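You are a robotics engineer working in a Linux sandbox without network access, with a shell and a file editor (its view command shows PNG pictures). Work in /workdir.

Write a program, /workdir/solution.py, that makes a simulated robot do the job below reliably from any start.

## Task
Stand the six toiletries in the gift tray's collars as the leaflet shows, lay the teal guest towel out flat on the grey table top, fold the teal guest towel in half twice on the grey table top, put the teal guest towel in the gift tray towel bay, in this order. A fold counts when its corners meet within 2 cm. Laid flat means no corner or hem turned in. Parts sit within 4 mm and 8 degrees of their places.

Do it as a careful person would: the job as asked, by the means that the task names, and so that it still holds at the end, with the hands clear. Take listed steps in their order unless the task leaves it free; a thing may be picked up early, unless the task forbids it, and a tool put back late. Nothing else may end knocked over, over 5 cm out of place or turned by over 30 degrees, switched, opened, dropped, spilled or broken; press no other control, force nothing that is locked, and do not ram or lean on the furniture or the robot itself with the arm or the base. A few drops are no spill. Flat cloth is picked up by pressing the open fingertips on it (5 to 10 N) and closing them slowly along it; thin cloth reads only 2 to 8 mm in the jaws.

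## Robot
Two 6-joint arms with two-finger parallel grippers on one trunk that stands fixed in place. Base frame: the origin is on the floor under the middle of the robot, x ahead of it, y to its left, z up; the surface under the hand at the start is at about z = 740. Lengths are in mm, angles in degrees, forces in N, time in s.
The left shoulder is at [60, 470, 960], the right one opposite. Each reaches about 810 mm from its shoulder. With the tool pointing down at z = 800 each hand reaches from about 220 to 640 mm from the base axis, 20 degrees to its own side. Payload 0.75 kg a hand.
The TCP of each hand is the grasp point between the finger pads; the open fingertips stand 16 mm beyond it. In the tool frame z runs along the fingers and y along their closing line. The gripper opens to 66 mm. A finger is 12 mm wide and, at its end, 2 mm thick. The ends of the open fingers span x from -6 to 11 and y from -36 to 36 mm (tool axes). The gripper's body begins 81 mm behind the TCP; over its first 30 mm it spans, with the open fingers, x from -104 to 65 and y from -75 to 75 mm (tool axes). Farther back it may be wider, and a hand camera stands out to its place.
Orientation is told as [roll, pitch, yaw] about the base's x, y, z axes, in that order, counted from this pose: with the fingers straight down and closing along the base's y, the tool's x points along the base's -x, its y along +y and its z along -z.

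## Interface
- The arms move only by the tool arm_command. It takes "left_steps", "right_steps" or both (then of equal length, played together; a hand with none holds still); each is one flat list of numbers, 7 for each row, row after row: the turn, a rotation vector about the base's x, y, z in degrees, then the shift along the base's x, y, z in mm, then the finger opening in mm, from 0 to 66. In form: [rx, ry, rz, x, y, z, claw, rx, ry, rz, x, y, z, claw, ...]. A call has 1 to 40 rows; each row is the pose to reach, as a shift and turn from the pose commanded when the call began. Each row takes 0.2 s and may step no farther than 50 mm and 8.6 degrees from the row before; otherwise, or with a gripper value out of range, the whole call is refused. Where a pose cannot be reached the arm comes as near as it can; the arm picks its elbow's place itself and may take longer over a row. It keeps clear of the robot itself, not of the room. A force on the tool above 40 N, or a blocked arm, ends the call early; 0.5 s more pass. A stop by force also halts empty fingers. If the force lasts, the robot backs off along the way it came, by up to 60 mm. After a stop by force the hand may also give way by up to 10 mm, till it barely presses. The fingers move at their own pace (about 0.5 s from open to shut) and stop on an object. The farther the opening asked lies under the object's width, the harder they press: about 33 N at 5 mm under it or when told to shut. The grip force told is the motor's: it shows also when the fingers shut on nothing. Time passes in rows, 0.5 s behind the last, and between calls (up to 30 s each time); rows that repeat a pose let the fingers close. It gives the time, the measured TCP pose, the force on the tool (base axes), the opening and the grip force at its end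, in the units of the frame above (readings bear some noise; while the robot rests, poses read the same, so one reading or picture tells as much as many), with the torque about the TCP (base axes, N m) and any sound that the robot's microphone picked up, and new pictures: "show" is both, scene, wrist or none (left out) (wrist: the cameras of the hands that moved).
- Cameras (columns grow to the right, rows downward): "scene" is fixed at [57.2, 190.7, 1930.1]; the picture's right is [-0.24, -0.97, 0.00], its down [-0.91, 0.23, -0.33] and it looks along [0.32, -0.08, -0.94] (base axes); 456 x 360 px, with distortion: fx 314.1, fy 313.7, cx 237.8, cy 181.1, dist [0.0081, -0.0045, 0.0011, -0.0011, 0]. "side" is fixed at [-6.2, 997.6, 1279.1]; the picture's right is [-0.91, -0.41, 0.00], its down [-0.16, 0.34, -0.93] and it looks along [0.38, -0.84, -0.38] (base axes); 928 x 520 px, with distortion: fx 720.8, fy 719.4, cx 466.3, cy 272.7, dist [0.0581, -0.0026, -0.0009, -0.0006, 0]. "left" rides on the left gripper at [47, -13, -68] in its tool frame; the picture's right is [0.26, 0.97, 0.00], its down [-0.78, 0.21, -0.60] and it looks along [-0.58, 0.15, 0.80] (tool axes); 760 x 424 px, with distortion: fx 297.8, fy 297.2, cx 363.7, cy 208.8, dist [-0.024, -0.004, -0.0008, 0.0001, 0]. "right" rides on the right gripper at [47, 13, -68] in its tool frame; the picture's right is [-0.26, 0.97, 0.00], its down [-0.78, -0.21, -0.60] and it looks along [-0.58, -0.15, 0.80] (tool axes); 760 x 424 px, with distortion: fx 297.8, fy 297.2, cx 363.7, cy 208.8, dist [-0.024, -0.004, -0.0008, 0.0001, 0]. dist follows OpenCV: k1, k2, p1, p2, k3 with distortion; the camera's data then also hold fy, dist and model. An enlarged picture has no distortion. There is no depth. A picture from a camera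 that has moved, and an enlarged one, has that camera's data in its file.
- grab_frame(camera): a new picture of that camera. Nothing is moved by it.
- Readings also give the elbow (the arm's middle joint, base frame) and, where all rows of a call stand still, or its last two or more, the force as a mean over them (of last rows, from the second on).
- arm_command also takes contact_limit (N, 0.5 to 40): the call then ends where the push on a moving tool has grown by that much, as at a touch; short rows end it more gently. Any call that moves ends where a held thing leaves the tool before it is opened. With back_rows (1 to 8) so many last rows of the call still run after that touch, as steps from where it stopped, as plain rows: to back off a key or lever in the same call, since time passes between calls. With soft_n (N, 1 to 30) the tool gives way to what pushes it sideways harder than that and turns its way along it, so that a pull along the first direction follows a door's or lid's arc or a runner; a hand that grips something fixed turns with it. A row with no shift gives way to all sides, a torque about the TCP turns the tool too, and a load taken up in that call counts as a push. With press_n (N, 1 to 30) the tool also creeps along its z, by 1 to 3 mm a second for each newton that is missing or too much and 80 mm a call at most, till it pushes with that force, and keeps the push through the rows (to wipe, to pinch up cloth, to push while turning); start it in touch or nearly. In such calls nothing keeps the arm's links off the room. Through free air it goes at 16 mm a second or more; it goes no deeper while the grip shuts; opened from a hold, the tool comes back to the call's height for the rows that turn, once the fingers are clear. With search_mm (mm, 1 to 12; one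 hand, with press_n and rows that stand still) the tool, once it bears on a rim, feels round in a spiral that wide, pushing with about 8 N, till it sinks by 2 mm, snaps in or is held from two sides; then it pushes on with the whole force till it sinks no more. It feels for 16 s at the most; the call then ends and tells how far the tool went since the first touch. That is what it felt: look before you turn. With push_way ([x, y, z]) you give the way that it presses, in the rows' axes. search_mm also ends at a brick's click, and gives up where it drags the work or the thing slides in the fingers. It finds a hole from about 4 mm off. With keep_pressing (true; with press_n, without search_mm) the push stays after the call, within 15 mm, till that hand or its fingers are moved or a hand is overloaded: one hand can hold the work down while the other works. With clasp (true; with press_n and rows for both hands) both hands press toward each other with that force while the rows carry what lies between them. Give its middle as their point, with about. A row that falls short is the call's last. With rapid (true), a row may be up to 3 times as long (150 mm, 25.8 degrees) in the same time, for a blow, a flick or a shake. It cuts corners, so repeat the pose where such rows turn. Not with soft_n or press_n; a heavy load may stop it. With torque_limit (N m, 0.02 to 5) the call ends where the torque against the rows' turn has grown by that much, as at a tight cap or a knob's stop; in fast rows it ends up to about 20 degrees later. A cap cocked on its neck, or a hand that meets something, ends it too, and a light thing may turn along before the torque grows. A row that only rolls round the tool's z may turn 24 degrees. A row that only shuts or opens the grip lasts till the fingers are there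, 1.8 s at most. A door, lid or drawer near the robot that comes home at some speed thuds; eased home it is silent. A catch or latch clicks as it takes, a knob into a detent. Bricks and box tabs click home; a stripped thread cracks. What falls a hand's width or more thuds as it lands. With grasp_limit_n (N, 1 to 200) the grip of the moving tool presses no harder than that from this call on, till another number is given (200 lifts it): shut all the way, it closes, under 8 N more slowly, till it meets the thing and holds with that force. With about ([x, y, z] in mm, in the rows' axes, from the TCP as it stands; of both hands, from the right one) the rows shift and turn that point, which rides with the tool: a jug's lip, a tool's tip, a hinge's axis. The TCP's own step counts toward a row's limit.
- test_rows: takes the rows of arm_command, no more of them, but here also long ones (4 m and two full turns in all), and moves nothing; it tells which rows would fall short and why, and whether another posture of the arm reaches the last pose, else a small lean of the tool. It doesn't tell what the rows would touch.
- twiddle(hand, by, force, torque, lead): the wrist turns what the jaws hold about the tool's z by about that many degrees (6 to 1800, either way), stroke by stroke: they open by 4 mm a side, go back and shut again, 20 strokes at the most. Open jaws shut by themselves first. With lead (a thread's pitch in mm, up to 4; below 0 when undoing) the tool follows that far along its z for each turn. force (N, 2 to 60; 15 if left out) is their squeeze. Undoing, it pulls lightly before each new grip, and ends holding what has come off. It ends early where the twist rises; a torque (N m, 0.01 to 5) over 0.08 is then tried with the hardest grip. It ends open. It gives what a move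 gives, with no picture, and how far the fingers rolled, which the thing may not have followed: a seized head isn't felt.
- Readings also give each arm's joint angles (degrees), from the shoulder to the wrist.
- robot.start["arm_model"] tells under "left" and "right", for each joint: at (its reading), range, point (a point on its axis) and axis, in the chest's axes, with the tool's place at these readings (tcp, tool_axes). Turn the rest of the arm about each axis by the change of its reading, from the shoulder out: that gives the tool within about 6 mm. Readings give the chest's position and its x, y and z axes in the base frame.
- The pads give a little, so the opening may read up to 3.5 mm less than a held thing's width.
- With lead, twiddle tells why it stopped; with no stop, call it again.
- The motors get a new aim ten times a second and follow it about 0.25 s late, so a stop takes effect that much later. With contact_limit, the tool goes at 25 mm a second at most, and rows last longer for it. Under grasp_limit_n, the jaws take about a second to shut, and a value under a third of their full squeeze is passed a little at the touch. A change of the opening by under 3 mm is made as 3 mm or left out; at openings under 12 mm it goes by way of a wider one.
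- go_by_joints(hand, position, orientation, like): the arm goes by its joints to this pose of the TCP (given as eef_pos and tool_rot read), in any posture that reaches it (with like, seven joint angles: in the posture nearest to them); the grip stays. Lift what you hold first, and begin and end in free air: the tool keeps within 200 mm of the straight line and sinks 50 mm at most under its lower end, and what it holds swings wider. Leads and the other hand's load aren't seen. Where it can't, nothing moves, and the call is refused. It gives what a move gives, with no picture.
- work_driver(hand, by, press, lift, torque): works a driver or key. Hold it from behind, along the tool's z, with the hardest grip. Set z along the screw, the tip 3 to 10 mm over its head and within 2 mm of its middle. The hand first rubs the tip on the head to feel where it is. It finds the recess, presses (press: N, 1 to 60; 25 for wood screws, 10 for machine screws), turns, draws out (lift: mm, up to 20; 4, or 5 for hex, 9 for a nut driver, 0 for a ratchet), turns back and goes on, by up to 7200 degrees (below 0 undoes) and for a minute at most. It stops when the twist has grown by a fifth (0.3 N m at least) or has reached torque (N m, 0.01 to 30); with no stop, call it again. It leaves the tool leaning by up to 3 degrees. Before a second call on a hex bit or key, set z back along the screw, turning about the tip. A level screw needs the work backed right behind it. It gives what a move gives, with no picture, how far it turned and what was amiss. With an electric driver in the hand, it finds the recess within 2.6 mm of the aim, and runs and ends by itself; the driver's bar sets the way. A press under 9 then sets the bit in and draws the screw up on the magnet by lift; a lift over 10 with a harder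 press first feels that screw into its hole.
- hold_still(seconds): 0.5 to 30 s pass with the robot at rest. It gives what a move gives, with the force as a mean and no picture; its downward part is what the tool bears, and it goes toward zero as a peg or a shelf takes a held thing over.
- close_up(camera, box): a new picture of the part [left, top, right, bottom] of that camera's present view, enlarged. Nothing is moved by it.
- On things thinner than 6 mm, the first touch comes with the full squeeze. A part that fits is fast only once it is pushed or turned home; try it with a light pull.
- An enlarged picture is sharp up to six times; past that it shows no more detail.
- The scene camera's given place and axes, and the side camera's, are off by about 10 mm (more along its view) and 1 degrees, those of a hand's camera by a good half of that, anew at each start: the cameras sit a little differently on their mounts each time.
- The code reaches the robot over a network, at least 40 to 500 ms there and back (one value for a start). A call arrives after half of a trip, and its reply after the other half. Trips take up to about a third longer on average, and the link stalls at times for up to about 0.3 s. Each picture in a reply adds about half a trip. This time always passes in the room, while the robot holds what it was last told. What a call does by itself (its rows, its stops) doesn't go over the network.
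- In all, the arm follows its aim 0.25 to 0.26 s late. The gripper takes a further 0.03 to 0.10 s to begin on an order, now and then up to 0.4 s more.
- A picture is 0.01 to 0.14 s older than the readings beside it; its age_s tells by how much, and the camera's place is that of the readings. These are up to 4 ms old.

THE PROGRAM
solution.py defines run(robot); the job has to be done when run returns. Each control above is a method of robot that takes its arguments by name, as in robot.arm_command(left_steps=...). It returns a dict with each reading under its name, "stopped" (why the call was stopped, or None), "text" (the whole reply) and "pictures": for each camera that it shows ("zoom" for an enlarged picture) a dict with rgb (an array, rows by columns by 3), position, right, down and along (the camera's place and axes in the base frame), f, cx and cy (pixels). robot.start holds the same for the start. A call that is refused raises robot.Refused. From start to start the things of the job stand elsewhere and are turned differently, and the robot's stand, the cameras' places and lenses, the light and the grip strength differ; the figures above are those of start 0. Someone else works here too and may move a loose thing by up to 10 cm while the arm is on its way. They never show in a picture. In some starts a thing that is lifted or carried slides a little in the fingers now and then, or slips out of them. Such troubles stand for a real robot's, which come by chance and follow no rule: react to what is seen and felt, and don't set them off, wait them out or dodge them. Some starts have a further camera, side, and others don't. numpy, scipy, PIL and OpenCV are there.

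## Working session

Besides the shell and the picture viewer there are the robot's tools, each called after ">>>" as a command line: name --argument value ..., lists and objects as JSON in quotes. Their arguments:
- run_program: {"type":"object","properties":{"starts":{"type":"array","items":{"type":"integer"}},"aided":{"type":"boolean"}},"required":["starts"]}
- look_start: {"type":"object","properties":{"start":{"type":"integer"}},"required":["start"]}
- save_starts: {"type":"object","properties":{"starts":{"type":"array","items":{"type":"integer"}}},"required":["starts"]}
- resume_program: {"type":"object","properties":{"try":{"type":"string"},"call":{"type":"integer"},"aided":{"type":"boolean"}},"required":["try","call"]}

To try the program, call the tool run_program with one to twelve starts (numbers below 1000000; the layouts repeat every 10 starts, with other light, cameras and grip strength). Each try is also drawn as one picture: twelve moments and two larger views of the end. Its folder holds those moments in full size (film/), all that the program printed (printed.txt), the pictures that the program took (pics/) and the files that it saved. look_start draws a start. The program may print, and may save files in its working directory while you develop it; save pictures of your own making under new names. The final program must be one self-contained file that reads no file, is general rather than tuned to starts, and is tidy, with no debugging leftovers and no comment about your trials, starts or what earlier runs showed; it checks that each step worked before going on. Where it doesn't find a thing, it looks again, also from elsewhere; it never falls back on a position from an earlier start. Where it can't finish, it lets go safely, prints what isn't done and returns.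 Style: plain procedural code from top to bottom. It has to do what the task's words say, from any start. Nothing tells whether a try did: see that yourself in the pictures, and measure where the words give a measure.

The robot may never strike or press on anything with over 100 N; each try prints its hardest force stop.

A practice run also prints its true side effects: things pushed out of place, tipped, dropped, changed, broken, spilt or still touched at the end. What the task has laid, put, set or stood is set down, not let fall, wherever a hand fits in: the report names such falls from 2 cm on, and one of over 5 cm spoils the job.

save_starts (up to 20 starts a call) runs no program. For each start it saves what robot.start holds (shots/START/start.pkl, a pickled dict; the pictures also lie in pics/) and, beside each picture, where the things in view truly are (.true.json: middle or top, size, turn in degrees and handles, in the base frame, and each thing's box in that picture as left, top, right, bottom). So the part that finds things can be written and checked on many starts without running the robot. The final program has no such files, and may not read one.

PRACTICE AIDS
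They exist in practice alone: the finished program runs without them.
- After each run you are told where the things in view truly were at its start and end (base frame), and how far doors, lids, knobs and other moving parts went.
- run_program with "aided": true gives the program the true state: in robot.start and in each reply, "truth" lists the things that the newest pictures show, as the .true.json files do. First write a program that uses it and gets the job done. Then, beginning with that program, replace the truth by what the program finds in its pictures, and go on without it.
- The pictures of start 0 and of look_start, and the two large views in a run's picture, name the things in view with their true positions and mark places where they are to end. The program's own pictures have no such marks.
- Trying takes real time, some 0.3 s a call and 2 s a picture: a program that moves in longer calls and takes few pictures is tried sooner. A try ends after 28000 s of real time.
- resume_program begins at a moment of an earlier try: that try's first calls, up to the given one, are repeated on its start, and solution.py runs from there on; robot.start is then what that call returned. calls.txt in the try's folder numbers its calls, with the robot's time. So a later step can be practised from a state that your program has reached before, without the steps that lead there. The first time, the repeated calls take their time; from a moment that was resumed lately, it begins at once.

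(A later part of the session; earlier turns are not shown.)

```bash
cd /workdir && cat src/a_motion.py src/h_cloth.py
```

```text
"""Pack the gift tray: six toiletries into their collars, then the towel spread, folded and laid in.

Lengths are in mm and angles in degrees, in the base frame. A pose is a pair (point, axes).
A hand's pose is that of the point midway between its fingertips.
"""
import cv2
import numpy as np
from scipy.optimize import least_squares
from scipy.spatial import ConvexHull

HANDS = ("left", "right")
SIDE = {"left": 1, "right": -1}
OTHER = {"left": "right", "right": "left"}
TABLE = 740.0
X, Y, Z = np.eye(3)
S = {}  # all that is measured during the job


class GiveUp(Exception):
    """A step that did not work, however it was tried."""


# ---------------------------------------------------------------- geometry

def turn(vector):
    return cv2.Rodrigues(np.radians(np.asarray(vector, float)))[0]


def turn_of(axes):
    return np.degrees(cv2.Rodrigues(axes)[0].ravel())


def length(v):
    return float(np.linalg.norm(v))


def unit(v):
    return v / (np.linalg.norm(v, axis=-1, keepdims=True) + 1e-9)


def wrap(angle, period=360):
    return (angle + period / 2) % period - period / 2


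def bearing(v):
    return float(np.degrees(np.arctan2(v[1], v[0])))


def heading(yaw):
    return turn(Z * yaw)[:, 0]


def at(point, z):
    return np.array([point[0], point[1], z], float)


def chain(a, b):
    """The pose b, given in the frame a, in the frame that a is given in."""
    return a[0] + a[1] @ b[0], a[1] @ b[1]


def inverse(pose):
    return -pose[1].T @ pose[0], pose[1].T


def placed(pose, points):
    return pose[0] + points @ pose[1].T


def nudged(pose, step):
    """The pose turned about its own point by step[:3] and shifted by step[3:]."""
    return pose[0] + step[3:], turn(step[:3]) @ pose[1]


def step_between(a, b):
    return np.r_[turn_of(b[1] @ a[1].T), b[0] - a[0]]


def attitude(yaw, tilt=0.0, roll=0.0):
    """Tool axes of a hand that faces yaw, its fingers leaning forward from straight down by tilt."""
    return turn(Z * yaw) @ turn(-Y * tilt) @ turn(X * roll) @ np.diag([-1.0, 1.0, -1.0])


# ---------------------------------------------------------------- the arms

TIP = 16.0  # from the TCP to the fingertips
PAD_MIDDLE = 2.0 * X  # the pads lie a little beside the tool's axis
FOREARM_TO_TOOL = np.array([[0.0, 0, 1], [0, 1, 0], [-1, 0, 0]])
JOINT_LOW = np.array([-170, -88, -76, -170, 15, -170])
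JOINT_HIGH = np.array([170, 78, 75, 170, 123, 170])
FRICTION_LAG = np.array([0.27, 0.56, 0.49, 0.15, 0.14, 0.32])  # how far a moving joint trails its aim


def set_up_arms(robot):
    S.update(robot=robot, reply=robot.start, arm={}, held={})
    chest = np.array(robot.start["chest position"])
    for hand in HANDS:
        model = robot.start["arm_model"][hand]
        shoulder, elbow, wrist = (np.array(model["point"][i]) for i in (1, 3, 5))
        S["arm"][hand] = dict(
            shoulder=chest + shoulder,
            links=(length(elbow - shoulder), length(wrist - elbow), length(model["tcp"] - wrist) + TIP),
            offsets=np.zeros(6), lag=np.zeros(6), claw=66.0)


def forward(hand, q):
    """The hand's pose at these joint angles."""
    arm = S["arm"][hand]
    upper, fore, tool = arm["links"]
    waist = turn(Z * q[0])
    forearm = waist @ turn(Y * (q[1] + q[2]))
    axes = forearm @ turn(X * q[3]) @ turn(Y * q[4]) @ turn(X * q[5]) @ FOREARM_TO_TOOL
    elbow = arm["shoulder"] + upper * (waist @ turn(Y * q[1]))[:, 2]
    return elbow + fore * forearm[:, 0] + tool * axes[:, 2], axes


def joints(hand, pose):
    """The joint angles that give the pose, or that come nearest to it."""
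    arm = S["arm"][hand]
    upper, fore, tool = arm["links"]
    wrist = pose[0] - tool * pose[1][:, 2] - arm["shoulder"]
    span = length(wrist)
    at_shoulder = np.degrees(np.arccos(np.clip((upper**2 + span**2 - fore**2) / (2 * upper * span), -1, 1)))
    at_elbow = np.degrees(np.arccos(np.clip((upper**2 + fore**2 - span**2) / (2 * upper * fore), -1, 1)))
    q = [bearing(wrist), bearing([wrist[2], length(wrist[:2])]) - at_shoulder, 90 - at_elbow]
    m = (turn(Z * q[0]) @ turn(Y * (q[1] + q[2]))).T @ pose[1] @ FOREARM_TO_TOOL.T
    bend = np.degrees(np.arccos(np.clip(m[0, 0], -1, 1)))
    return np.array(q + [bearing([-m[2, 0], m[1, 0]]), bend, bearing([m[0, 2], m[0, 1]])])


def true_pose(hand, q):
    """Where the hand really is when its joints read q."""
    point, axes = forward(hand, q + S["arm"][hand]["offsets"])
    return point + axes @ PAD_MIDDLE, axes


def read_joints(hand, pose):
    """What the joints read when the hand really is at the pose."""
    return joints(hand, (pose[0] - pose[1] @ PAD_MIDDLE, pose[1])) - S["arm"][hand]["offsets"]


def slack(hand, pose):
    """How far the joints are from their nearest limit at the pose; negative if it is out of reach."""
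    q = read_joints(hand, pose)
    return float(min((q - JOINT_LOW).min(), (JOINT_HIGH - q).min()))


def joints_now(hand):
    roll, pitch, yaw = S["reply"][hand + "_tool_rot"]
    axes = attitude(yaw, -pitch, roll)
    return joints(hand, (np.array(S["reply"][hand + "_eef_pos"]) + TIP * axes[:, 2], axes))


def hand_pose(hand):
    return true_pose(hand, joints_now(hand))


def opening(hand):
    return S["reply"][hand + "_opening"]


def force(hand):
    return np.array(S["reply"][hand + "_ft_force"])


def command(**arguments):
    S["reply"] = S["robot"].arm_command(**arguments)
    return S["reply"]["stopped"]


def tcp_step(hand, q_from, q_to):
    """The turn and shift of a row that takes the joints from one reading to another."""
    (a, a_axes), (b, b_axes) = forward(hand, q_from), forward(hand, q_to)
    return step_between((a - TIP * a_axes[:, 2], a_axes), (b - TIP * b_axes[:, 2], b_axes))


def within_reach(hand, pose):
    """The pose, drawn toward the shoulder if the arm is too short for it."""
    upper, fore, tool = S["arm"][hand]["links"]
    wrist = pose[0] - tool * pose[1][:, 2] - S["arm"][hand]["shoulder"]
    return pose[0] - unit(wrist) * max(0, length(wrist) - 0.989 * (upper + fore)), pose[1]


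def joint_track(hand, poses, counts):
    """Joint readings along straight lines through the poses, and each joint's lag on the way."""
    q, lag, start = joints_now(hand), S["arm"][hand]["lag"], hand_pose(hand)
    track = []
    for pose, count in zip(poses, counts):
        step = step_between(start, pose)
        for i in range(1, count + 1):
            q_next = read_joints(hand, within_reach(hand, nudged(start, step * i / count)))
            moving = np.abs(q_next - q) > 0.04
            lag = np.where(moving, np.sign(q_next - q) * FRICTION_LAG, lag)
            q = np.where(moving, q_next, q)
            track.append((q_next, lag))
        start = pose
    return track


def eased(tracks, aims):
    """The tracks, with further rows wherever one would step farther than a row may."""
    result = {hand: [] for hand in tracks}
    for i in range(len(next(iter(tracks.values())))):
        steps = [tcp_step(hand, aims[hand], sum(track[i])) for hand, track in tracks.items()]
        parts = 1 + int(max(max(length(step[:3]) / 8.2, length(step[3:]) / 48) for step in steps))
        for hand, track in tracks.items():
            q, lag = track[i]
            result[hand] += [(aim - lag, lag) for aim in np.linspace(aims[hand], q + lag, parts + 1)[1:]]
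        aims = {hand: sum(track[i]) for hand, track in tracks.items()}
    return result


def move(paths, pace=32.0, rest=0, widen=0.0, **options):
    """Take each hand through its list of poses, all in step, at pace mm a row, leading the aim by the joints'
    friction, while the fingers part by widen mm a row. Returns why the move was stopped, or None."""
    spans = []
    for hand, poses in paths.items():
        steps = [step_between(a, b) for a, b in zip([hand_pose(hand)] + poses, poses)]
        spans.append([max(length(s[3:]) / pace, length(s[:3]) / min(6.0, 2 + pace / 5)) for s in steps])
    counts = np.maximum(np.ceil(np.max(spans, axis=0)), 1).astype(int)
    tracks = {hand: joint_track(hand, poses, counts) for hand, poses in paths.items()}
    aims = {hand: joints_now(hand) + S["arm"][hand]["lag"] for hand in paths}
    tracks = eased({hand: track + track[-1:] * rest for hand, track in tracks.items()}, aims)
    for first in range(0, len(next(iter(tracks.values()))), 40):
        rows, before = {}, {hand: joints_now(hand) for hand in paths}
        for hand, track in tracks.items():
            rows[hand + "_steps"] = []
            for q, lag in track[first:first + 40]:
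                S["arm"][hand]["claw"] = np.clip(S["arm"][hand]["claw"] + widen, 0, 66)
                rows[hand + "_steps"] += [float(v) for v in (*tcp_step(hand, aims[hand], q + lag), S["arm"][hand]["claw"])]
        stopped = command(**rows, **options)
        for hand, track in tracks.items():
            q, lag = track[first:first + 40][-1]
            aims[hand] = q + lag
            short = np.clip(q + lag - joints_now(hand), -FRICTION_LAG, FRICTION_LAG)
            far = np.abs(joints_now(hand) - before[hand]) > 0.15
            S["arm"][hand]["lag"] = np.zeros(6) if stopped else np.where(far, lag, short)
        if stopped:
            return stopped
    return None


def go(hand, *poses, **options):
    return move({hand: list(poses)}, **options)


def settle(goals, within=1.5, tries=4):
    """Correct the hands until they rest that near their goals; height counts for less."""
    for _ in range(tries):
        off = {hand: [goal] for hand, goal in goals.items()
               if length((step_between(hand_pose(hand), goal) * [1, 1, 1, 1, 1, 0.4])) > within}
        if not off or move(off, pace=10):
            return


def shifted(hand, shift):
    point, axes = hand_pose(hand)
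    return point + shift, axes


def set_claws(openings, rows=2, **options):
    """Take the fingers to these openings, evenly over that many rows."""
    steps = {}
    for hand, width in openings.items():
        widths = [*np.linspace(min(66, max(0, opening(hand))), width, rows)[1:], width]
        steps[hand + "_steps"] = [float(v) for w in widths for v in (0, 0, 0, 0, 0, 0, w)]
        S["arm"][hand]["claw"] = float(width)
    return command(**steps, **options)


# ---------------------------------------------------------------- the towel's outline

TOWEL, PLY = (292.0, 351.0), 6.0


def outline_of(cloth, low, cell):
    """Points 2 mm apart around a map's patch, anticlockwise."""
    contour = max(cv2.findContours(cloth.astype(np.uint8), cv2.RETR_EXTERNAL, cv2.CHAIN_APPROX_NONE)[0], key=len)
    loop = low + cell * contour[:, 0, ::-1]
    loop = (np.roll(loop, 1, axis=0) + loop + np.roll(loop, -1, axis=0)) / 3
    loop = np.r_[loop, loop[:1]]
    way = np.r_[0, np.cumsum(np.linalg.norm(np.diff(loop, axis=0), axis=1))]
    marks = np.arange(0, way[-1], 2.0)
    return np.c_[np.interp(marks, way, loop[:, 0]), np.interp(marks, way, loop[:, 1]), np.full(len(marks), TABLE)]


def area_of(loop):
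    """The share of the whole towel's area that the outline holds."""
    return cv2.contourArea(loop[:, :2].astype(np.float32)) / np.prod(TOWEL)


def spot_on(loop, point, inward, reach=28):
    """The outline's spot nearest to the point, with the direction inward and that many points of the rim either side."""
    rim = np.roll(loop, reach - np.linalg.norm(loop - point, axis=1).argmin(), axis=0)[:2 * reach + 1]
    return dict(point=rim[reach], inward=inward, rim=rim - rim[reach])


def moved(spot, shift, inward):
    """A spot beside this one that is known by the same rim."""
    return dict(point=spot["point"] + shift, inward=inward, rim=spot["rim"] - shift)


def sharpened(vertex):
    """The vertex as the crossing of the two straight hems beside it, if it is a square corner."""
    arms = vertex["rim"][20::-1], vertex["rim"][36:]
    (a, b), (along_a, along_b) = (arm.mean(0) for arm in arms), (unit(arm[-7:].mean(0) - arm[:7].mean(0)) for arm in arms)
    sine = np.cross(along_b, along_a)[2]
    shift = a + along_a * np.cross(along_b, b - a)[2] / max(sine, 0.1)
    if sine < 0.93 or length(shift) > 11:
        return dict(vertex, square=False)
    steps = np.arange(0.0, 57, 2)[:, None]
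    return dict(vertex, square=True, point=vertex["point"] + shift, rim=np.r_[along_a * steps[:0:-1], along_b * steps])


def vertices(loop, bluntest=150):
    """The outline's convex spots, each also with its index and its angle."""
    ahead, behind = (np.roll(loop, shift, axis=0) - loop for shift in (-18, 18))
    angles = np.degrees(np.arctan2(np.cross(ahead, behind)[:, 2], np.sum(ahead * behind, 1))) % 360
    least = np.min([np.roll(angles, shift) for shift in range(-12, 13)], axis=0)
    return [sharpened(dict(spot_on(loop, loop[i], unit(unit(ahead[i]) + unit(behind[i]))), index=i, angle=angles[i]))
            for i in np.flatnonzero((angles == least) & (angles < bluntest))]


def hems_of(loop):
    """The straight stretches of the outline between two vertices, each with its ends, direction, length and bulge."""
    corners, hems = vertices(loop), []
    for first, last in zip(corners, corners[1:] + corners[:1]):
        run = np.roll(loop, -first["index"], axis=0)[:(last["index"] - first["index"]) % len(loop) + 1]
        span = last["point"] - first["point"]
        hem = dict(ends=(first, last), middle=run[len(run) // 2], along=unit(span), inward=np.cross(Z, unit(span)),
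                   length=length(span), bulge=np.abs(np.cross(run - first["point"], unit(span))[:, 2]).max())
        if hem["bulge"] < 22 and hem["length"] > 90:
            hems.append(hem)
    return hems


def oblong(loop):
    """The near, right, far and left hem, if the outline has four straight ones with square corners; else None."""
    hems = hems_of(loop)
    if len(hems) != 4 or not all(end["square"] for hem in hems for end in hem["ends"]):
        return None
    first = int(np.argmax([hem["inward"][0] for hem in hems]))
    return hems[first:] + hems[:first]


def shade(views, points, inward):
    """How much darker it is just outside the points than just inside them, as at a ply's edge that faces a camera."""
    darker = []
    for view in views:
        green = np.where(behind_fingers(view), np.nan, view["rgb"][..., 1]).astype(np.float32)
        outside, inside = (sample(green, project(view, points + offset * inward)) for offset in (-3, 6))
        darker.append(np.nan_to_num(1 - outside / (inside + 1)))
    return np.max(darker, axis=0)


def stand_off(middle):
    """Open both hands and take them high up on either side of the point, looking at it."""
    for hand in HANDS:
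        S["arm"][hand]["claw"] = 66.0
    move({hand: [raised(hand_pose(hand), 880)] for hand in HANDS}, pace=42)
    for hand in HANDS if middle[1] > 0 else HANDS[::-1]:
        y = np.clip(middle[1], -120, 150) + SIDE[hand] * 290
        travel(hand, (np.array([np.clip(middle[0] - 60, 290, 330), y, 1130]), attitude(-SIDE[hand] * 88, 10)), pace=42)


def survey_towel():
    """Both hands' views of the towel, and its outline."""
    for _ in range(3):
        stand_off(S["towel"])
        views = [look(hand) for hand in HANDS]
        cloth = towel_map(views, TABLE + PLY / 2, 2.0)
        if cloth.sum() < 1000:
            cloth = towel_map([look("scene")], TABLE + PLY, 2.0)
            if cloth.sum() < 1000:
                break
            views = []
        last, S["towel"] = S["towel"], at(MAP_LOW + 2.0 * np.argwhere(cloth).mean(0), TABLE)
        if views and length(S["towel"] - last) < 110:
            return views, outline_of(cloth, MAP_LOW, 2.0)
    raise GiveUp("the towel is nowhere to be seen")
```

```bash
cd /workdir && cat src/i_hold.py src/j_flat.py
```

```text
# ---------------------------------------------------------------- holding cloth

ANY_WAY = block((0, 180), (0, -15, 15, -30, 30, -45, 45), (-30, -15, 0, 15, 30, 42))  # facing, askew and tilt of a pinch
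ACROSS = block((-90, 90), np.arange(-40, 41, 10), (-15, 0, 15, 25, 33, 40))


def sight_vertex(hand, vertex, z):
    """Where the hand's camera has the vertex from close by; None if it is not there."""
    view, rim = look(hand), vertex["rim"]
    teal = np.minimum(tint(view["rgb"], TEAL, 2.0), 0.09) + np.where(behind_fingers(view), np.nan, 0).astype(np.float32)
    along = unit(rim[6:] - rim[:-6])
    pose, share, _ = fit_edges(view, (at(vertex["point"], z), np.eye(3)),
                               lambda _: [(teal, 0.02, rim[3:-3], along, np.cross(along, Z))],
                               (16, 10, 6, 4), [0.05, 0.05, 3, 12, 12, 0.05], within=3)
    return at(pose[0], TABLE) if share > 0.4 else None


def yaw_of(hand):
    """Where the hand would face if it stood upright, counted on from where its arm points."""
    point, axes = hand_pose(hand)
    lean = np.cross(axes[:, 2], -Z)
    axes = turn(unit(lean) * np.degrees(np.arccos(-axes[2, 2]))) @ axes
    return facing(hand, point) + wrap(bearing(-axes[:, 0]) - facing(hand, point))


def leaning(hand, point, yaw, points):
    """The pose at the point, facing yaw, that leans no more than reach and room ask for."""
    outward, best = heading(facing(hand, point)), (-np.inf, None)
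    for lean in range(0, 76, 5):
        for way in (outward, -X, X) if lean else (X,):
            pose = point, turn(np.cross(way, Z) * lean) @ attitude(yaw)
            margin = min(slack(hand, pose) - 10, trunk_gap(hand, pose) - 5, clearance(pose, hand_boxes(None, 10), points) - 12)
            best = max(best, (margin, pose), key=lambda entry: entry[0])
        if best[0] > 0:
            break
    return best[1]


def over(pose, height=70):
    """The pose from which the hand sees the spot that it is to pinch."""
    return pose[0] + height * Z + (0.2 * height) * unit(pose[1][:, 0] * [1, 1, 0]), pose[1]


def pinches(hand, vertex, inset, ways=ANY_WAY, dip=0):
    """The poses in which the hand can pinch the cloth that far in from the vertex, as (cost, pose), the best first."""
    point, found = at(vertex["point"] + inset * vertex["inward"], TABLE + PLY), []
    points = np.r_[obstacles(heap=False), other_hand(hand)]
    for about, askew, tilt in ways:
        pose = point, turn(np.cross(vertex["inward"], Z) * dip) @ attitude(bearing(vertex["inward"]) + about + askew, tilt)
        spare = min(slack(hand, pose), slack(hand, over(pose)))
        if spare > 4 and min(trunk_gap(hand, pose), trunk_gap(hand, over(pose))) > 0:
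            room = min(clearance(here, hand_boxes(None, 66), points) for here in (pose, over(pose)))
            if room > 5:
                found.append((abs(askew) / 15 + abs(tilt) / 20 + abs(read_joints(hand, pose)[5]) / 90
                              + max(0, 10 - spare) / 4 + max(0, 20 - room) / 8, pose))
    return sorted(found, key=lambda entry: entry[0])


def hands_apart(poses):
    """The gap between the two hands at these poses."""
    return clearance(poses["left"], hand_boxes(None, 66), placed(poses["right"], PALM_SKIN))


def two_pinches(pair, *how):
    """The best poses for the left and the right hand on these two vertices, as (cost, poses); None if there are none."""
    options = [(a[0] + b[0], dict(left=a[1], right=b[1]))
               for b in pinches("right", pair["right"], *how)[:12] for a in pinches("left", pair["left"], *how)[:12]]
    for cost, poses in sorted(options, key=lambda entry: entry[0]):
        if hands_apart(poses) > 25 and hands_apart({hand: over(pose) for hand, pose in poses.items()}) > 15:
            return cost, poses
    return None


def best_pair(pairs, *how):
    """Of these (cost, spot, spot), the pair that the hands can best pinch, as (poses, spots); None if there is none."""
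    best = np.inf, None
    for cost, *spots in sorted(pairs, key=lambda entry: entry[0]):
        pair = dict(zip(HANDS, sorted(spots, key=lambda spot: -spot["point"][1])))
        found = cost < best[0] and two_pinches(pair, *how)
        if found and cost + found[0] < best[0]:
            best = cost + found[0], (found[1], pair)
    return best[1]


def together(*stages, **options):
    """Take the hands through these stages, each of which has a pose for each hand; go on if cloth slips from one."""
    for _ in range(3):
        stopped = move({hand: [stage[hand] for stage in stages] for hand in stages[0]}, **options)
        if "held thing" not in (stopped or ""):
            break
        gaps = [sum(length(pose[0] - hand_pose(hand)[0]) for hand, pose in stage.items()) for stage in stages]
        stages = stages[int(np.argmin(gaps)):]


def has_cloth(hand):
    return S["arm"][hand]["claw"] == 0 and opening(hand) > 1.0


def along_jaws(hand, way):
    """The part of a level direction that lies along the fingers' closing line."""
    line = unit(hand_pose(hand)[1][:, 1] * [1, 1, 0])
    return line * (line @ unit(way * [1, 1, 0]))


def press(slides, widths, push):
    """Press the fingertips on the cloth while they go through these openings and each hand follows them along its slide."""
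    command(press_n=push, push_way=[0, 0, -1], **{hand + "_steps": [
        float(v) for width in widths for v in (0, 0, 0, *slide * (widths[0] - width) / 2, width)] for hand, slide in slides.items()})


def come_down(goals, gape, plies, push):
    """Set the fingertips, that far apart, on that many plies."""
    for hand in goals:
        S["arm"][hand]["claw"] = gape
    above = {hand: (point + (10 + PLY * plies) * Z, axes) for hand, (point, axes) in goals.items()}
    together(above, pace=16)
    settle(above, within=2.5, tries=2)
    together(goals, pace=6)
    press({hand: 0 * X for hand in goals}, [gape] * 5, push)


def touch_cloth(goals, spots, gape, plies):
    """Look again at each hand's spot and press the open fingertips on the cloth there. Gives for each hand how far
    from its spot the inner finger is, or None if the cloth is not there."""
    for hand in HANDS:
        if hand not in goals and not has_cloth(hand):
            park(hand)
    try:
        for hand, pose in goals.items():
            S["arm"][hand]["claw"] = 66.0
            travel(hand, over(pose), pace=42)
    except GiveUp:
        return None
    seen = {hand: sight_vertex(hand, spots[hand], TABLE + PLY * (plies - 0.5)) for hand in goals}
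    if any(point is None for point in seen.values()):
        return None
    come_down({hand: (point + seen[hand] - spots[hand]["point"] + 3 * (plies - 1) * Z, axes)
               for hand, (point, axes) in goals.items()}, gape, plies, 7 + (plies > 1))
    offsets = {}
    for hand in goals:
        tip = hand_pose(hand)[0]
        close = sight_vertex(hand, dict(spots[hand], point=seen[hand]), tip[2] + PLY * plies / 3)
        offsets[hand] = tip + gape / 2 * unit(along_jaws(hand, spots[hand]["inward"])) - (seen[hand] if close is None else close)
    return offsets


def gather(slides, push):
    """Close the pressed fingertips along the cloth; tells whether all these hands caught it, and if not, lets go."""
    press(slides, [*np.linspace(S["arm"][next(iter(slides))]["claw"], 0, 9), 0], push)
    set_claws({hand: 0 for hand in slides})
    for hand in slides:
        S["arm"][hand]["lag"] = np.zeros(6)
    if all(has_cloth(hand) for hand in slides):
        return True
    release({hand: -slide for hand, slide in slides.items()})
    return False


def pinch(goals, spots, gape=40.0, plies=1):
    """Pinch the cloth up at each hand's spot. On several plies, and toward another hand, the inner finger stays
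    where it is and pins the cloth. Gives how far from its spot that finger pressed, or None if nothing was caught."""
    offsets = touch_cloth(goals, spots, gape, plies)
    middle = np.mean([point for point, _ in goals.values()], axis=0)
    slides = {hand: spots[hand]["inward"] if plies > 1 else along_jaws(hand, middle - goals[hand][0]) for hand in goals}
    return offsets if offsets and gather(slides, 7 + (plies > 1)) else None


def choose_place():
    """Settle the flat towel's lane and the x of its near hem, so that the right hand can best reach its far hem."""
    places = []
    for y, near, _ in block(np.arange(100, 161, 15), np.maximum((230, 221, 212), S["table edge"] + 12), (0,)):
        spots = [dict(point=np.array([near + TOWEL[0] + farther, y + aside - 150, TABLE]), inward=-X)
                 for farther, aside in ((-8, 0), (0, 0), (10, -8), (10, 8))]
        costs = [min([cost for cost, _ in pinches("right", spot, 8, ACROSS)] + [15]) for spot in spots]
        places.append((np.mean(costs) - near / 15, y, near))
    S["place"] = min(places)[1:]


def sweep(paths, spin=0.0, **options):
    """Take the fingertips, which hold cloth, through these points, and turn the hands by spin as far as they can."""
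    points, poses = obstacles(heap=False), {}
    corners = {hand: [hand_pose(hand)[0], *path] for hand, path in paths.items()}
    counts = np.max([np.linalg.norm(np.diff(path, axis=0), axis=1) for path in corners.values()], axis=0) // 60 + 1
    for hand, path in corners.items():
        spots = np.concatenate([np.linspace(a, b, int(count) + 1)[1:] for a, b, count in zip(path, path[1:], counts)])
        ahead = facing(hand, path[-1])
        yaws = np.linspace(yaw_of(hand), np.clip(yaw_of(hand) + spin, ahead - 145, ahead + 145), len(spots) + 1)[1:]
        poses[hand] = [leaning(hand, spot, yaw, points) for spot, yaw in zip(spots, yaws)]
    together(*(dict(zip(poses, stage)) for stage in zip(*poses.values())), **options)


def release(ways, comb=0, height=70):
    """Open the hands, each shifting its way so that the finger behind stays where it is. Let that finger comb
    the hem out by that many mm, and lift the hands off."""
    together(*({hand: shifted(hand, (4.5 * way + 0.7 * Z) * row) for hand, way in ways.items()} for row in range(1, 5)),
             widen=10.5)
    if comb:
        together({hand: shifted(hand, comb * way + 4 * Z) for hand, way in ways.items()}, pace=8)
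    together({hand: shifted(hand, height * Z) for hand in ways}, pace=15)


def abreast(gap, *stages):
    """Paths for both hands, that far apart on either side of the towel's lane, through these (x, height)."""
    return {hand: [np.array([x, S["place"][0] + SIDE[hand] * gap / 2, TABLE + height]) for x, height in stages]
            for hand in HANDS}


def lift_abreast(gap, height):
    """Lift the cloth that both hands hold over the lane, turning them about their middle; tells whether both kept it."""
    left, right = (hand_pose(hand)[0] + 110 * Z for hand in HANDS)
    (y, near), middle, span = S["place"], (left + right) / 2, left - right
    spin, shift = 90 - bearing(span), np.array([near + 110, y, TABLE + height]) - middle
    change = gap * heading(bearing(span)) - span
    sweep({hand: [middle + share * shift + SIDE[hand] * turn(Z * spin * share) @ (span + share * change) / 2
                  for share in (0, 0.25, 0.5, 0.75, 1)] for hand in HANDS}, spin, pace=26)
    return all(has_cloth(hand) for hand in HANDS)


def spread_out(gap, away):
    """Lift the cloth that both hands hold and draw it down on the table, away from the robot or toward it.
    Tells whether both hands kept it to the end."""
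    y, near = S["place"]
    if away:
        start, end = near - 5, near + 278
        way = (start + 50, 220), (end - 30, 50)
    else:
        start, end = near + 302, near + 19
        way = (start - 85, 227), (end + 35, 50)
    if not lift_abreast(gap - 12, 360):
        return False
    sweep(abreast(gap, (start, 300), (start, 268)), pace=22, rest=5)
    if not all(has_cloth(hand) for hand in HANDS):
        return False
    sweep(abreast(gap, *way, (end, 12)), pace=30)
    release({hand: along_jaws(hand, SIDE[hand] * Y) for hand in HANDS})
    S.update(towel=np.array([near + 150, y, TABLE]), laid=end)
    return True


# ---------------------------------------------------------------- laying the towel flat

def hang(hand):
    """Lift the towel by the spot that the hand holds until it hangs free before the other hand's camera;
    gives how far it reaches down."""
    here, other = hand_pose(hand)[0], OTHER[hand]
    top = np.array([S["place"][1] + 100, 60 - 60 * SIDE[hand], TABLE + 480])
    S["arm"][other]["claw"] = 66.0
    travel(other, (at(top - 330 * SIDE[hand] * Y, TABLE + 210), attitude(90 * SIDE[hand], 15)), pace=42)
    sweep({hand: [at(here, max(here[2], TABLE + 130)), at((here + top) / 2, TABLE + 440), top]}, pace=26, rest=5)
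    view, S["towel"] = look(other), at(top, TABLE)
    depths = np.arange(230.0, 476, 3)
    plane = hand_pose(hand)[0] + block(np.arange(-110, 111, 3), (0,), -depths).reshape(-1, len(depths), 3)
    widths = (sample(tint(view["rgb"], TEAL, 2.0), project(view, plane)) > 0.035).sum(0)
    return depths[widths > 1].max(initial=230)


def lay_tail(hand, reach):
    """Lower the hanging towel to the hand's side, so that its lowest corner trails on the table."""
    top, aside = hand_pose(hand)[0], SIDE[hand] * Y
    sweep({hand: [at(top, TABLE + reach + 25), at(top + 120 * aside, TABLE + reach - 30),
                  at(top + 250 * aside, TABLE + max(reach - 150, 110))]}, pace=24)


def take_tail(hand):
    """Pinch the tip of the tail that lies before the hand; tells whether it was caught."""
    cloth = towel_map([look(hand)], TABLE + PLY / 2, 2.0)
    tips = vertices(outline_of(cloth, MAP_LOW, 2.0), 165) if cloth.sum() > 500 else []
    for tip in sorted(tips, key=lambda tip: tip["angle"] / 4 - SIDE[hand] * tip["point"][1])[:1]:
        for _, pose in pinches(hand, tip, 18)[:1]:
            return bool(pinch({hand: pose}, {hand: tip}))
    return False


def spread_diagonal(hand):
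    """Pass the towel from hand to hand, each taking the corner that hangs lowest, until they hold two
    opposite corners; then spread it, doubled along that diagonal."""
    for turn_number in range(6):
        reach = hang(hand)
        if not has_cloth(hand):
            return
        lay_tail(hand, reach)
        if not has_cloth(hand) or not take_tail(OTHER[hand]):
            continue
        if reach < 405 - 10 * turn_number:
            lift_abreast(min(reach - 50, 250), 400)
        elif spread_out(min(reach - 45, 390), True):
            return
        hand = OTHER[hand] if has_cloth(OTHER[hand]) else hand
    put_down(hand)


def put_down(hand):
    """Lower what the hand holds of the towel to the table, and let go."""
    y, near = S["place"]
    S["towel"] = np.array([near + 130, y - 50, TABLE])
    sweep({hand: [at(S["towel"], max(hand_pose(hand)[0][2], TABLE + 150)), S["towel"] + 45 * Z]}, pace=20)
    release({hand: np.zeros(3)})


def take_anywhere(loop):
    """Pinch the towel at the sharpest vertex that a hand can reach, or farther in where it may lie in plies."""
    inset = 42 if len(hems_of(loop)) > 2 and area_of(loop) < 0.6 else S["dice"].uniform(20, 30)
    options = [(cost + vertex["angle"] / 15 + S["dice"].uniform(0, 2), hand, vertex, pose)
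               for vertex in vertices(loop, 165) for hand in HANDS for cost, pose in pinches(hand, vertex, inset)[:1]]
    for _, hand, vertex, pose in sorted(options, key=lambda option: option[0])[:1]:
        pinch({hand: pose}, {hand: vertex})


def upper_hem(views, loop):
    """Where the towel lies doubled along a diagonal, a pair of spots on the long hem of the upper ply. That hem
    shows as a dark line from one end of the diagonal across the lower ply."""
    gaps = np.linalg.norm(loop[:, None] - loop, axis=2)
    tips, polygon = loop[list(np.unravel_index(gaps.argmax(), gaps.shape))], loop[:, :2].astype(np.float32)
    if gaps.max() < 400:
        return []
    ways, lines = np.arange(60.0, 356, 5), []
    for end, far_end in (tips, tips[::-1]):
        side = np.sign(np.cross(far_end - end, loop.mean(0) - end)[2])
        for angle, offset, _ in block(np.arange(28, 58), np.arange(-21, 40, 3), (0,)):
            along = heading(bearing(far_end - end) + side * angle)
            inward = -side * np.cross(Z, along)
            lines.append((at(end + offset * inward, TABLE + 1.5 * PLY), along, inward))
    starts, alongs, inwards = (np.array(part)[:, None] for part in zip(*lines))
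    points = starts + alongs * ways[:, None]
    depth = np.array([cv2.pointPolygonTest(polygon, (x, y), True) for x, y in points[:, ::4, :2].reshape(-1, 2)])
    depth = np.repeat(depth.reshape(len(lines), -1), 4, axis=1)[:, :len(ways)]
    dark = np.clip(shade(views, points, inwards) - 0.08, 0, 0.12) * np.where(depth > 14, 1, 0.3 * (depth > -8))
    best = dark.sum(1).argmax()
    start, along, inward = lines[best]
    last = ways[dark[best] > 0].max(initial=0)
    spots = []
    for way in (max(55, ways[(dark[best] > 0) & (depth[best] > -8)].min(initial=0) - 10), last - 25):
        point = at(start + way * along, TABLE)
        spot = spot_on(loop, point, inward, 36)
        spots.append(moved(spot, point - spot["point"], inward))
    return [(0, *spots)] if length(spots[0]["point"] - spots[1]["point"]) > 170 else []


def hem_pairs(loop, hem):
    """Pairs of spots near the ends of a hem, with how much less good they are than its corners."""
    first, last = (end["point"] for end in hem["ends"])
    return [(a + b, spot_on(loop, first + (29 + 24 * a) * hem["along"], hem["inward"]),
             spot_on(loop, last - (29 + 24 * b) * hem["along"], hem["inward"]))
            for a in range(3) for b in range(3) if hem["length"] - 24 * (a + b) > 255]


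def long_hems(loop):
    """Pairs of spots on the long hems; the hem that was held last is the likeliest to be turned in."""
    return [(cost + abs(TOWEL[1] - hem["length"]) / 15 + hem["bulge"] / 8 + 2 * (abs(hem["middle"][0] - S["laid"]) < 80)
             + 3 * abs(hem["along"][0]) + S["dice"].uniform(0, 1.5), a, b)
            for hem in hems_of(loop) for cost, a, b in hem_pairs(loop, hem) if np.ptp(loop @ hem["along"]) > TOWEL[1] - 28]


def spread_hem(poses, spots):
    """Pinch a hem with both hands, anew where one has caught a second ply, and spread the towel by it."""
    if not pinch(poses, spots):
        return False
    for gape, push in RETRIES():
        thick = [hand for hand in HANDS if opening(hand) > 6.2]
        if thick:
            goals = {hand: (at(hand_pose(hand)[0] + 7 * heading(S["dice"].uniform(0, 360)), TABLE + 1.5 * PLY), hand_pose(hand)[1])
                     for hand in thick}
            release({hand: 0 * X for hand in thick}, height=15)
            come_down(goals, gape, 2, push)
            if not gather({hand: 0 * X for hand in thick}, push):
                return False
    span = hand_pose("left")[0] - hand_pose("right")[0]
    spread_out(length(span), np.cross(span, spots["left"]["inward"])[2] > 0)
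    return True


def RETRIES():
    return [(S["dice"].choice([22.0, 30.0]), float(S["dice"].choice([3, 7]))) for _ in range(2)]


def by_corners(hem):
    """The two spots of a hem by which it is folded."""
    return [moved(end, sign * 26 * hem["along"], hem["inward"]) for end, sign in zip(hem["ends"], (1, -1))]


def far_hold(hems):
    return best_pair([(0, *by_corners(hems[2]))], 8, ACROSS)


def lies_flat(hems):
    """Whether these four hems are those of the whole towel, lying as the folds need it."""
    y, near = S["place"]
    corners = np.array([hem["ends"][0]["point"] for hem in hems])
    return (all(abs(hem["length"] - size) < 16 and hem["bulge"] < 12 for hem, size in zip(hems, TOWEL[::-1] * 2))
            and hems[0]["inward"][0] > 0.97 and corners[:, 0].min() > near - 22 and abs(corners[:, 1].mean() - y) < 45
            and far_hold(hems))


def lay_flat():
    """Spread the towel again and again until it lies flat; gives its hems."""
    passes, doubled = 0, False
    for _ in range(40):
        views, loop = survey_towel()
        hems = oblong(loop)
        if hems and lies_flat(hems):
            return hems
        pairs = long_hems(loop) if area_of(loop) > 0.68 else upper_hem(views, loop) if doubled else []
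        hold = passes < 5 and best_pair(pairs, 18)
        passes = passes + 1 if hold else 0
        if not hold:
            take_anywhere(loop)
        elif spread_hem(*hold):
            doubled = False
        for hand in [hand for hand in HANDS if has_cloth(hand)][:1]:
            spread_diagonal(hand)
            passes, doubled = 0, True
    raise GiveUp("the towel does not come to lie flat")
```

```bash
cd /workdir && cat exp/old_fold.py | head -120; grep -hE "RES1N|RES2 " runs/052_start*/log.txt | cut -c1-160 | head -60
```

```text
# ---------------------------------------------------------------- folding

ARC = ((0.09, 0.2), (0.3, 0.3), (0.55, 0.3), (0.78, 0.19), (0.92, 0.07), (1, 0))  # shares of the way: along and up


def landing_axes(hand, point, yaw, back):
    """The attitude in which the hand best lays a hem down at the point: its fingers leaning back toward the crease."""
    points = obstacles(heap=False)
    for dip, tilt, _ in block((12, 6, 0, -9, -18), (0, 15, -15, 30, -30), (0,)):
        pose = point, turn(np.cross(back, Z) * dip) @ attitude(yaw, tilt)
        if slack(hand, pose) > 6 and trunk_gap(hand, pose) > 10 and clearance(pose, hand_boxes(None, 42), points) > 12:
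            return pose[1]
    return leaning(hand, point, yaw, points)[1]


def fold_over(poses, spots, marks, gape, plies, allowance):
    """Pinch the spots on one hem and lay them on the marks on the opposite one; tells whether the cloth was caught."""
    offsets = pinch(poses, spots, gape, plies)
    if not offsets:
        return False
    starts, yaws, ends = {hand: hand_pose(hand) for hand in spots}, {hand: yaw_of(hand) for hand in spots}, {}

    def aim(hand, mark):
        back, across = marks[hand]["inward"], unit(marks[hand]["inward"] - spots[hand]["inward"])
        reflected = offsets[hand] - 2 * across * (offsets[hand] @ across)
        point = at(mark + reflected + allowance, TABLE + 12 + 2 * PLY * plies)
        yaw = yaws[hand] + 2 * wrap(bearing(across) + 90 - yaws[hand], 180)
        ends[hand] = point, landing_axes(hand, point, yaw, back)

    def arc(stages):
        steps = {hand: step_between(starts[hand], ends[hand]) for hand in spots}
        return [{hand: nudged(starts[hand], step * share + np.r_[0, 0, 0, Z * rise * length(step[3:])])
                 for hand, step in steps.items()} for share, rise in stages]

    marks = {hand: dict(mark, point=mark["point"] + (15 if plies == 1 else 5) * mark["inward"]) for hand, mark in marks.items()}
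    for hand in spots:
        aim(hand, marks[hand]["point"])
    together(*arc(ARC[:-2]), pace=20)
    for hand in spots:
        seen = sight_vertex(hand, marks[hand], TABLE + PLY * (plies - 0.5))
        if seen is not None:
            aim(hand, seen)
    together(*arc(ARC[-2:]), pace=12)
    release({hand: -unit(along_jaws(hand, mark["inward"])) for hand, mark in marks.items()}, 55 * (plies - 1))
    return True


ALLOW = [np.zeros(3), 3 * X - 11 * Y]


def fold_once(hems):
    """Fold the far hem onto the near one."""
    return fold_over(*far_hold(hems), dict(zip(HANDS, by_corners(hems[0]))), 40, 1, ALLOW[0])


def fold_again(loop, hems):
    """Fold the left end onto the right one. A deep bite stiffens the hem, so that its corners turn over with it."""
    _, right, _, left = hems
    spot = spot_on(loop, left["ends"][1]["point"] - 70 * left["along"], left["inward"], 50)
    mark = spot_on(loop, right["ends"][0]["point"] + 70 * right["along"], right["inward"], 50)
    options = pinches("left", spot, 22, ACROSS, 12)
    return options and fold_over(dict(left=options[0][1]), dict(left=spot), dict(left=mark), 60, 2, ALLOW[1])


def beside(hand, corner):
    """The pose from which the hand sees both hems at one of the folded towel's near corners from outside."""
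    point = np.array([max(corner[0] - 25, 226), corner[1] + 55 * SIDE[hand], TABLE + 45])
    return leaning(hand, point, 0, obstacles())


def scoop(end, bite=48, height=18, askew=-20):
    """Take all four plies by their corners. The hand rolls while it closes, so that the outer finger stays on the
    table and gets under them. Tells whether they were caught."""
    spot = moved(end["ends"][0], 23 * end["along"], turn(Z * askew) @ end["inward"])
    options = pinches("right", spot, bite - 12, ACROSS, 35) or pinches("right", spot, bite - 12, ACROSS, 25)
    if not options:
        return False
    axes = options[0][1][1]
    jaws = unit(axes[:, 1] * [1, 1, 0]) * np.sign(axes[:, 1] @ spot["inward"])
    steepest = np.degrees(np.arcsin(abs(axes[2, 1])))

    def rolled(inner, width):
        dip, hinge = min(np.degrees(np.arcsin(height / width)), steepest), np.cross(jaws, Z)
        return inner - turn(hinge * dip) @ jaws * width / 2, turn(hinge * (dip - steepest)) @ axes

    point, start = rolled(spot["point"] + bite * spot["inward"] + height * Z, 62)
    if not touch_cloth(dict(right=(point - 7 * Z, start)), dict(right=spot), 62.0, 4):
        return False
    inner = hand_pose("right")[0] + 31 * start[:, 1] * np.sign(start[:, 1] @ jaws)
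    go("right", *(rolled(inner, width) for width in range(58, 29, -4)), widen=-4, press_n=8, push_way=[0, 0, -1])
    return gather(dict(right=jaws), 8)


def lay_in(frame, spin, check=True):
    def over_bay(*offsets):
        return dict(right=list(placed(frame(), np.array(offsets) + [BAY - 44, -52, TRAY_FLOOR])))

    here = hand_pose("right")[0]
    sweep(dict(right=[here + [45, 60, 130], here + [45, 60, 250]]), spin, pace=18)
    if check:
        sweep(over_bay((20, 20, 260)), pace=25)
        if not follow_tray(look("right"), 8):
            regain_tray()
    sweep(over_bay((64, 165, 250), (64, 165, 200)), pace=25, rest=4)
    sweep(over_bay((36, 95, 155), (8, 25, 55), (0, 0, 18)), pace=18)
    release(dict(right=frame()[1] @ -unit(Y + 0.35 * X)), COMB[0])
    S["towel"] = placed(frame(), BAY * X)


COMB = [20]
RES1N [-17.   2.] [-6.  2.] [351, 145, 337, 150]
RES2 37.0 [-6.  3.] [ 14. -20.] [30. -5.]
RES1N [15. -3.] [12.  2.] [353, 144, 360, 148]
RES2 32.0 [11.  2.] [ 29. -13.] [8. 1.]
RES1N [21.  2.] [3. 6.] None
RES1N [ 15. -11.] [ 27. -12.] None
RES1N [4. 4.] [-11.  10.] None
RES1N [11.  2.] [-2.  9.] [357, 144, 357, 148]
RES2 34.0 [-3.  8.] [15. -3.] [-10.  20.]
RES1N [16. -1.] [7. 8.] [359, 147, 356, 145]
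RES2 26.0 [7. 8.] [15. -2.] [-6. 13.]
RES1N [  1. -11.] [12. -6.] [361, 144, 354, 143]
RES2 24.0 [13. -6.] [-2. -3.] [-8.  5.]
RES1N [15.  0.] [2. 0.] [335, 138, 356, 142]
RES2 31.0 [1. 0.] [27. -8.] [ 5. 14.]
RES1N [20. -5.] [19.  0.] None
RES1N [  1. -13.] [ 7. -1.] [356, 155, 355, 145]
RES2 8.0 [ 7. -2.] [5. 0.] [1. 4.]
RES1N [-17. -12.] [ 17. -11.] None
RES1N [12. -5.] [18. -1.] None
RES1N [ 7. -5.] [9. 1.] [356, 149, 356, 146]
RES2 16.0 [11.  2.] [7. 1.] [-1. 12.]
```

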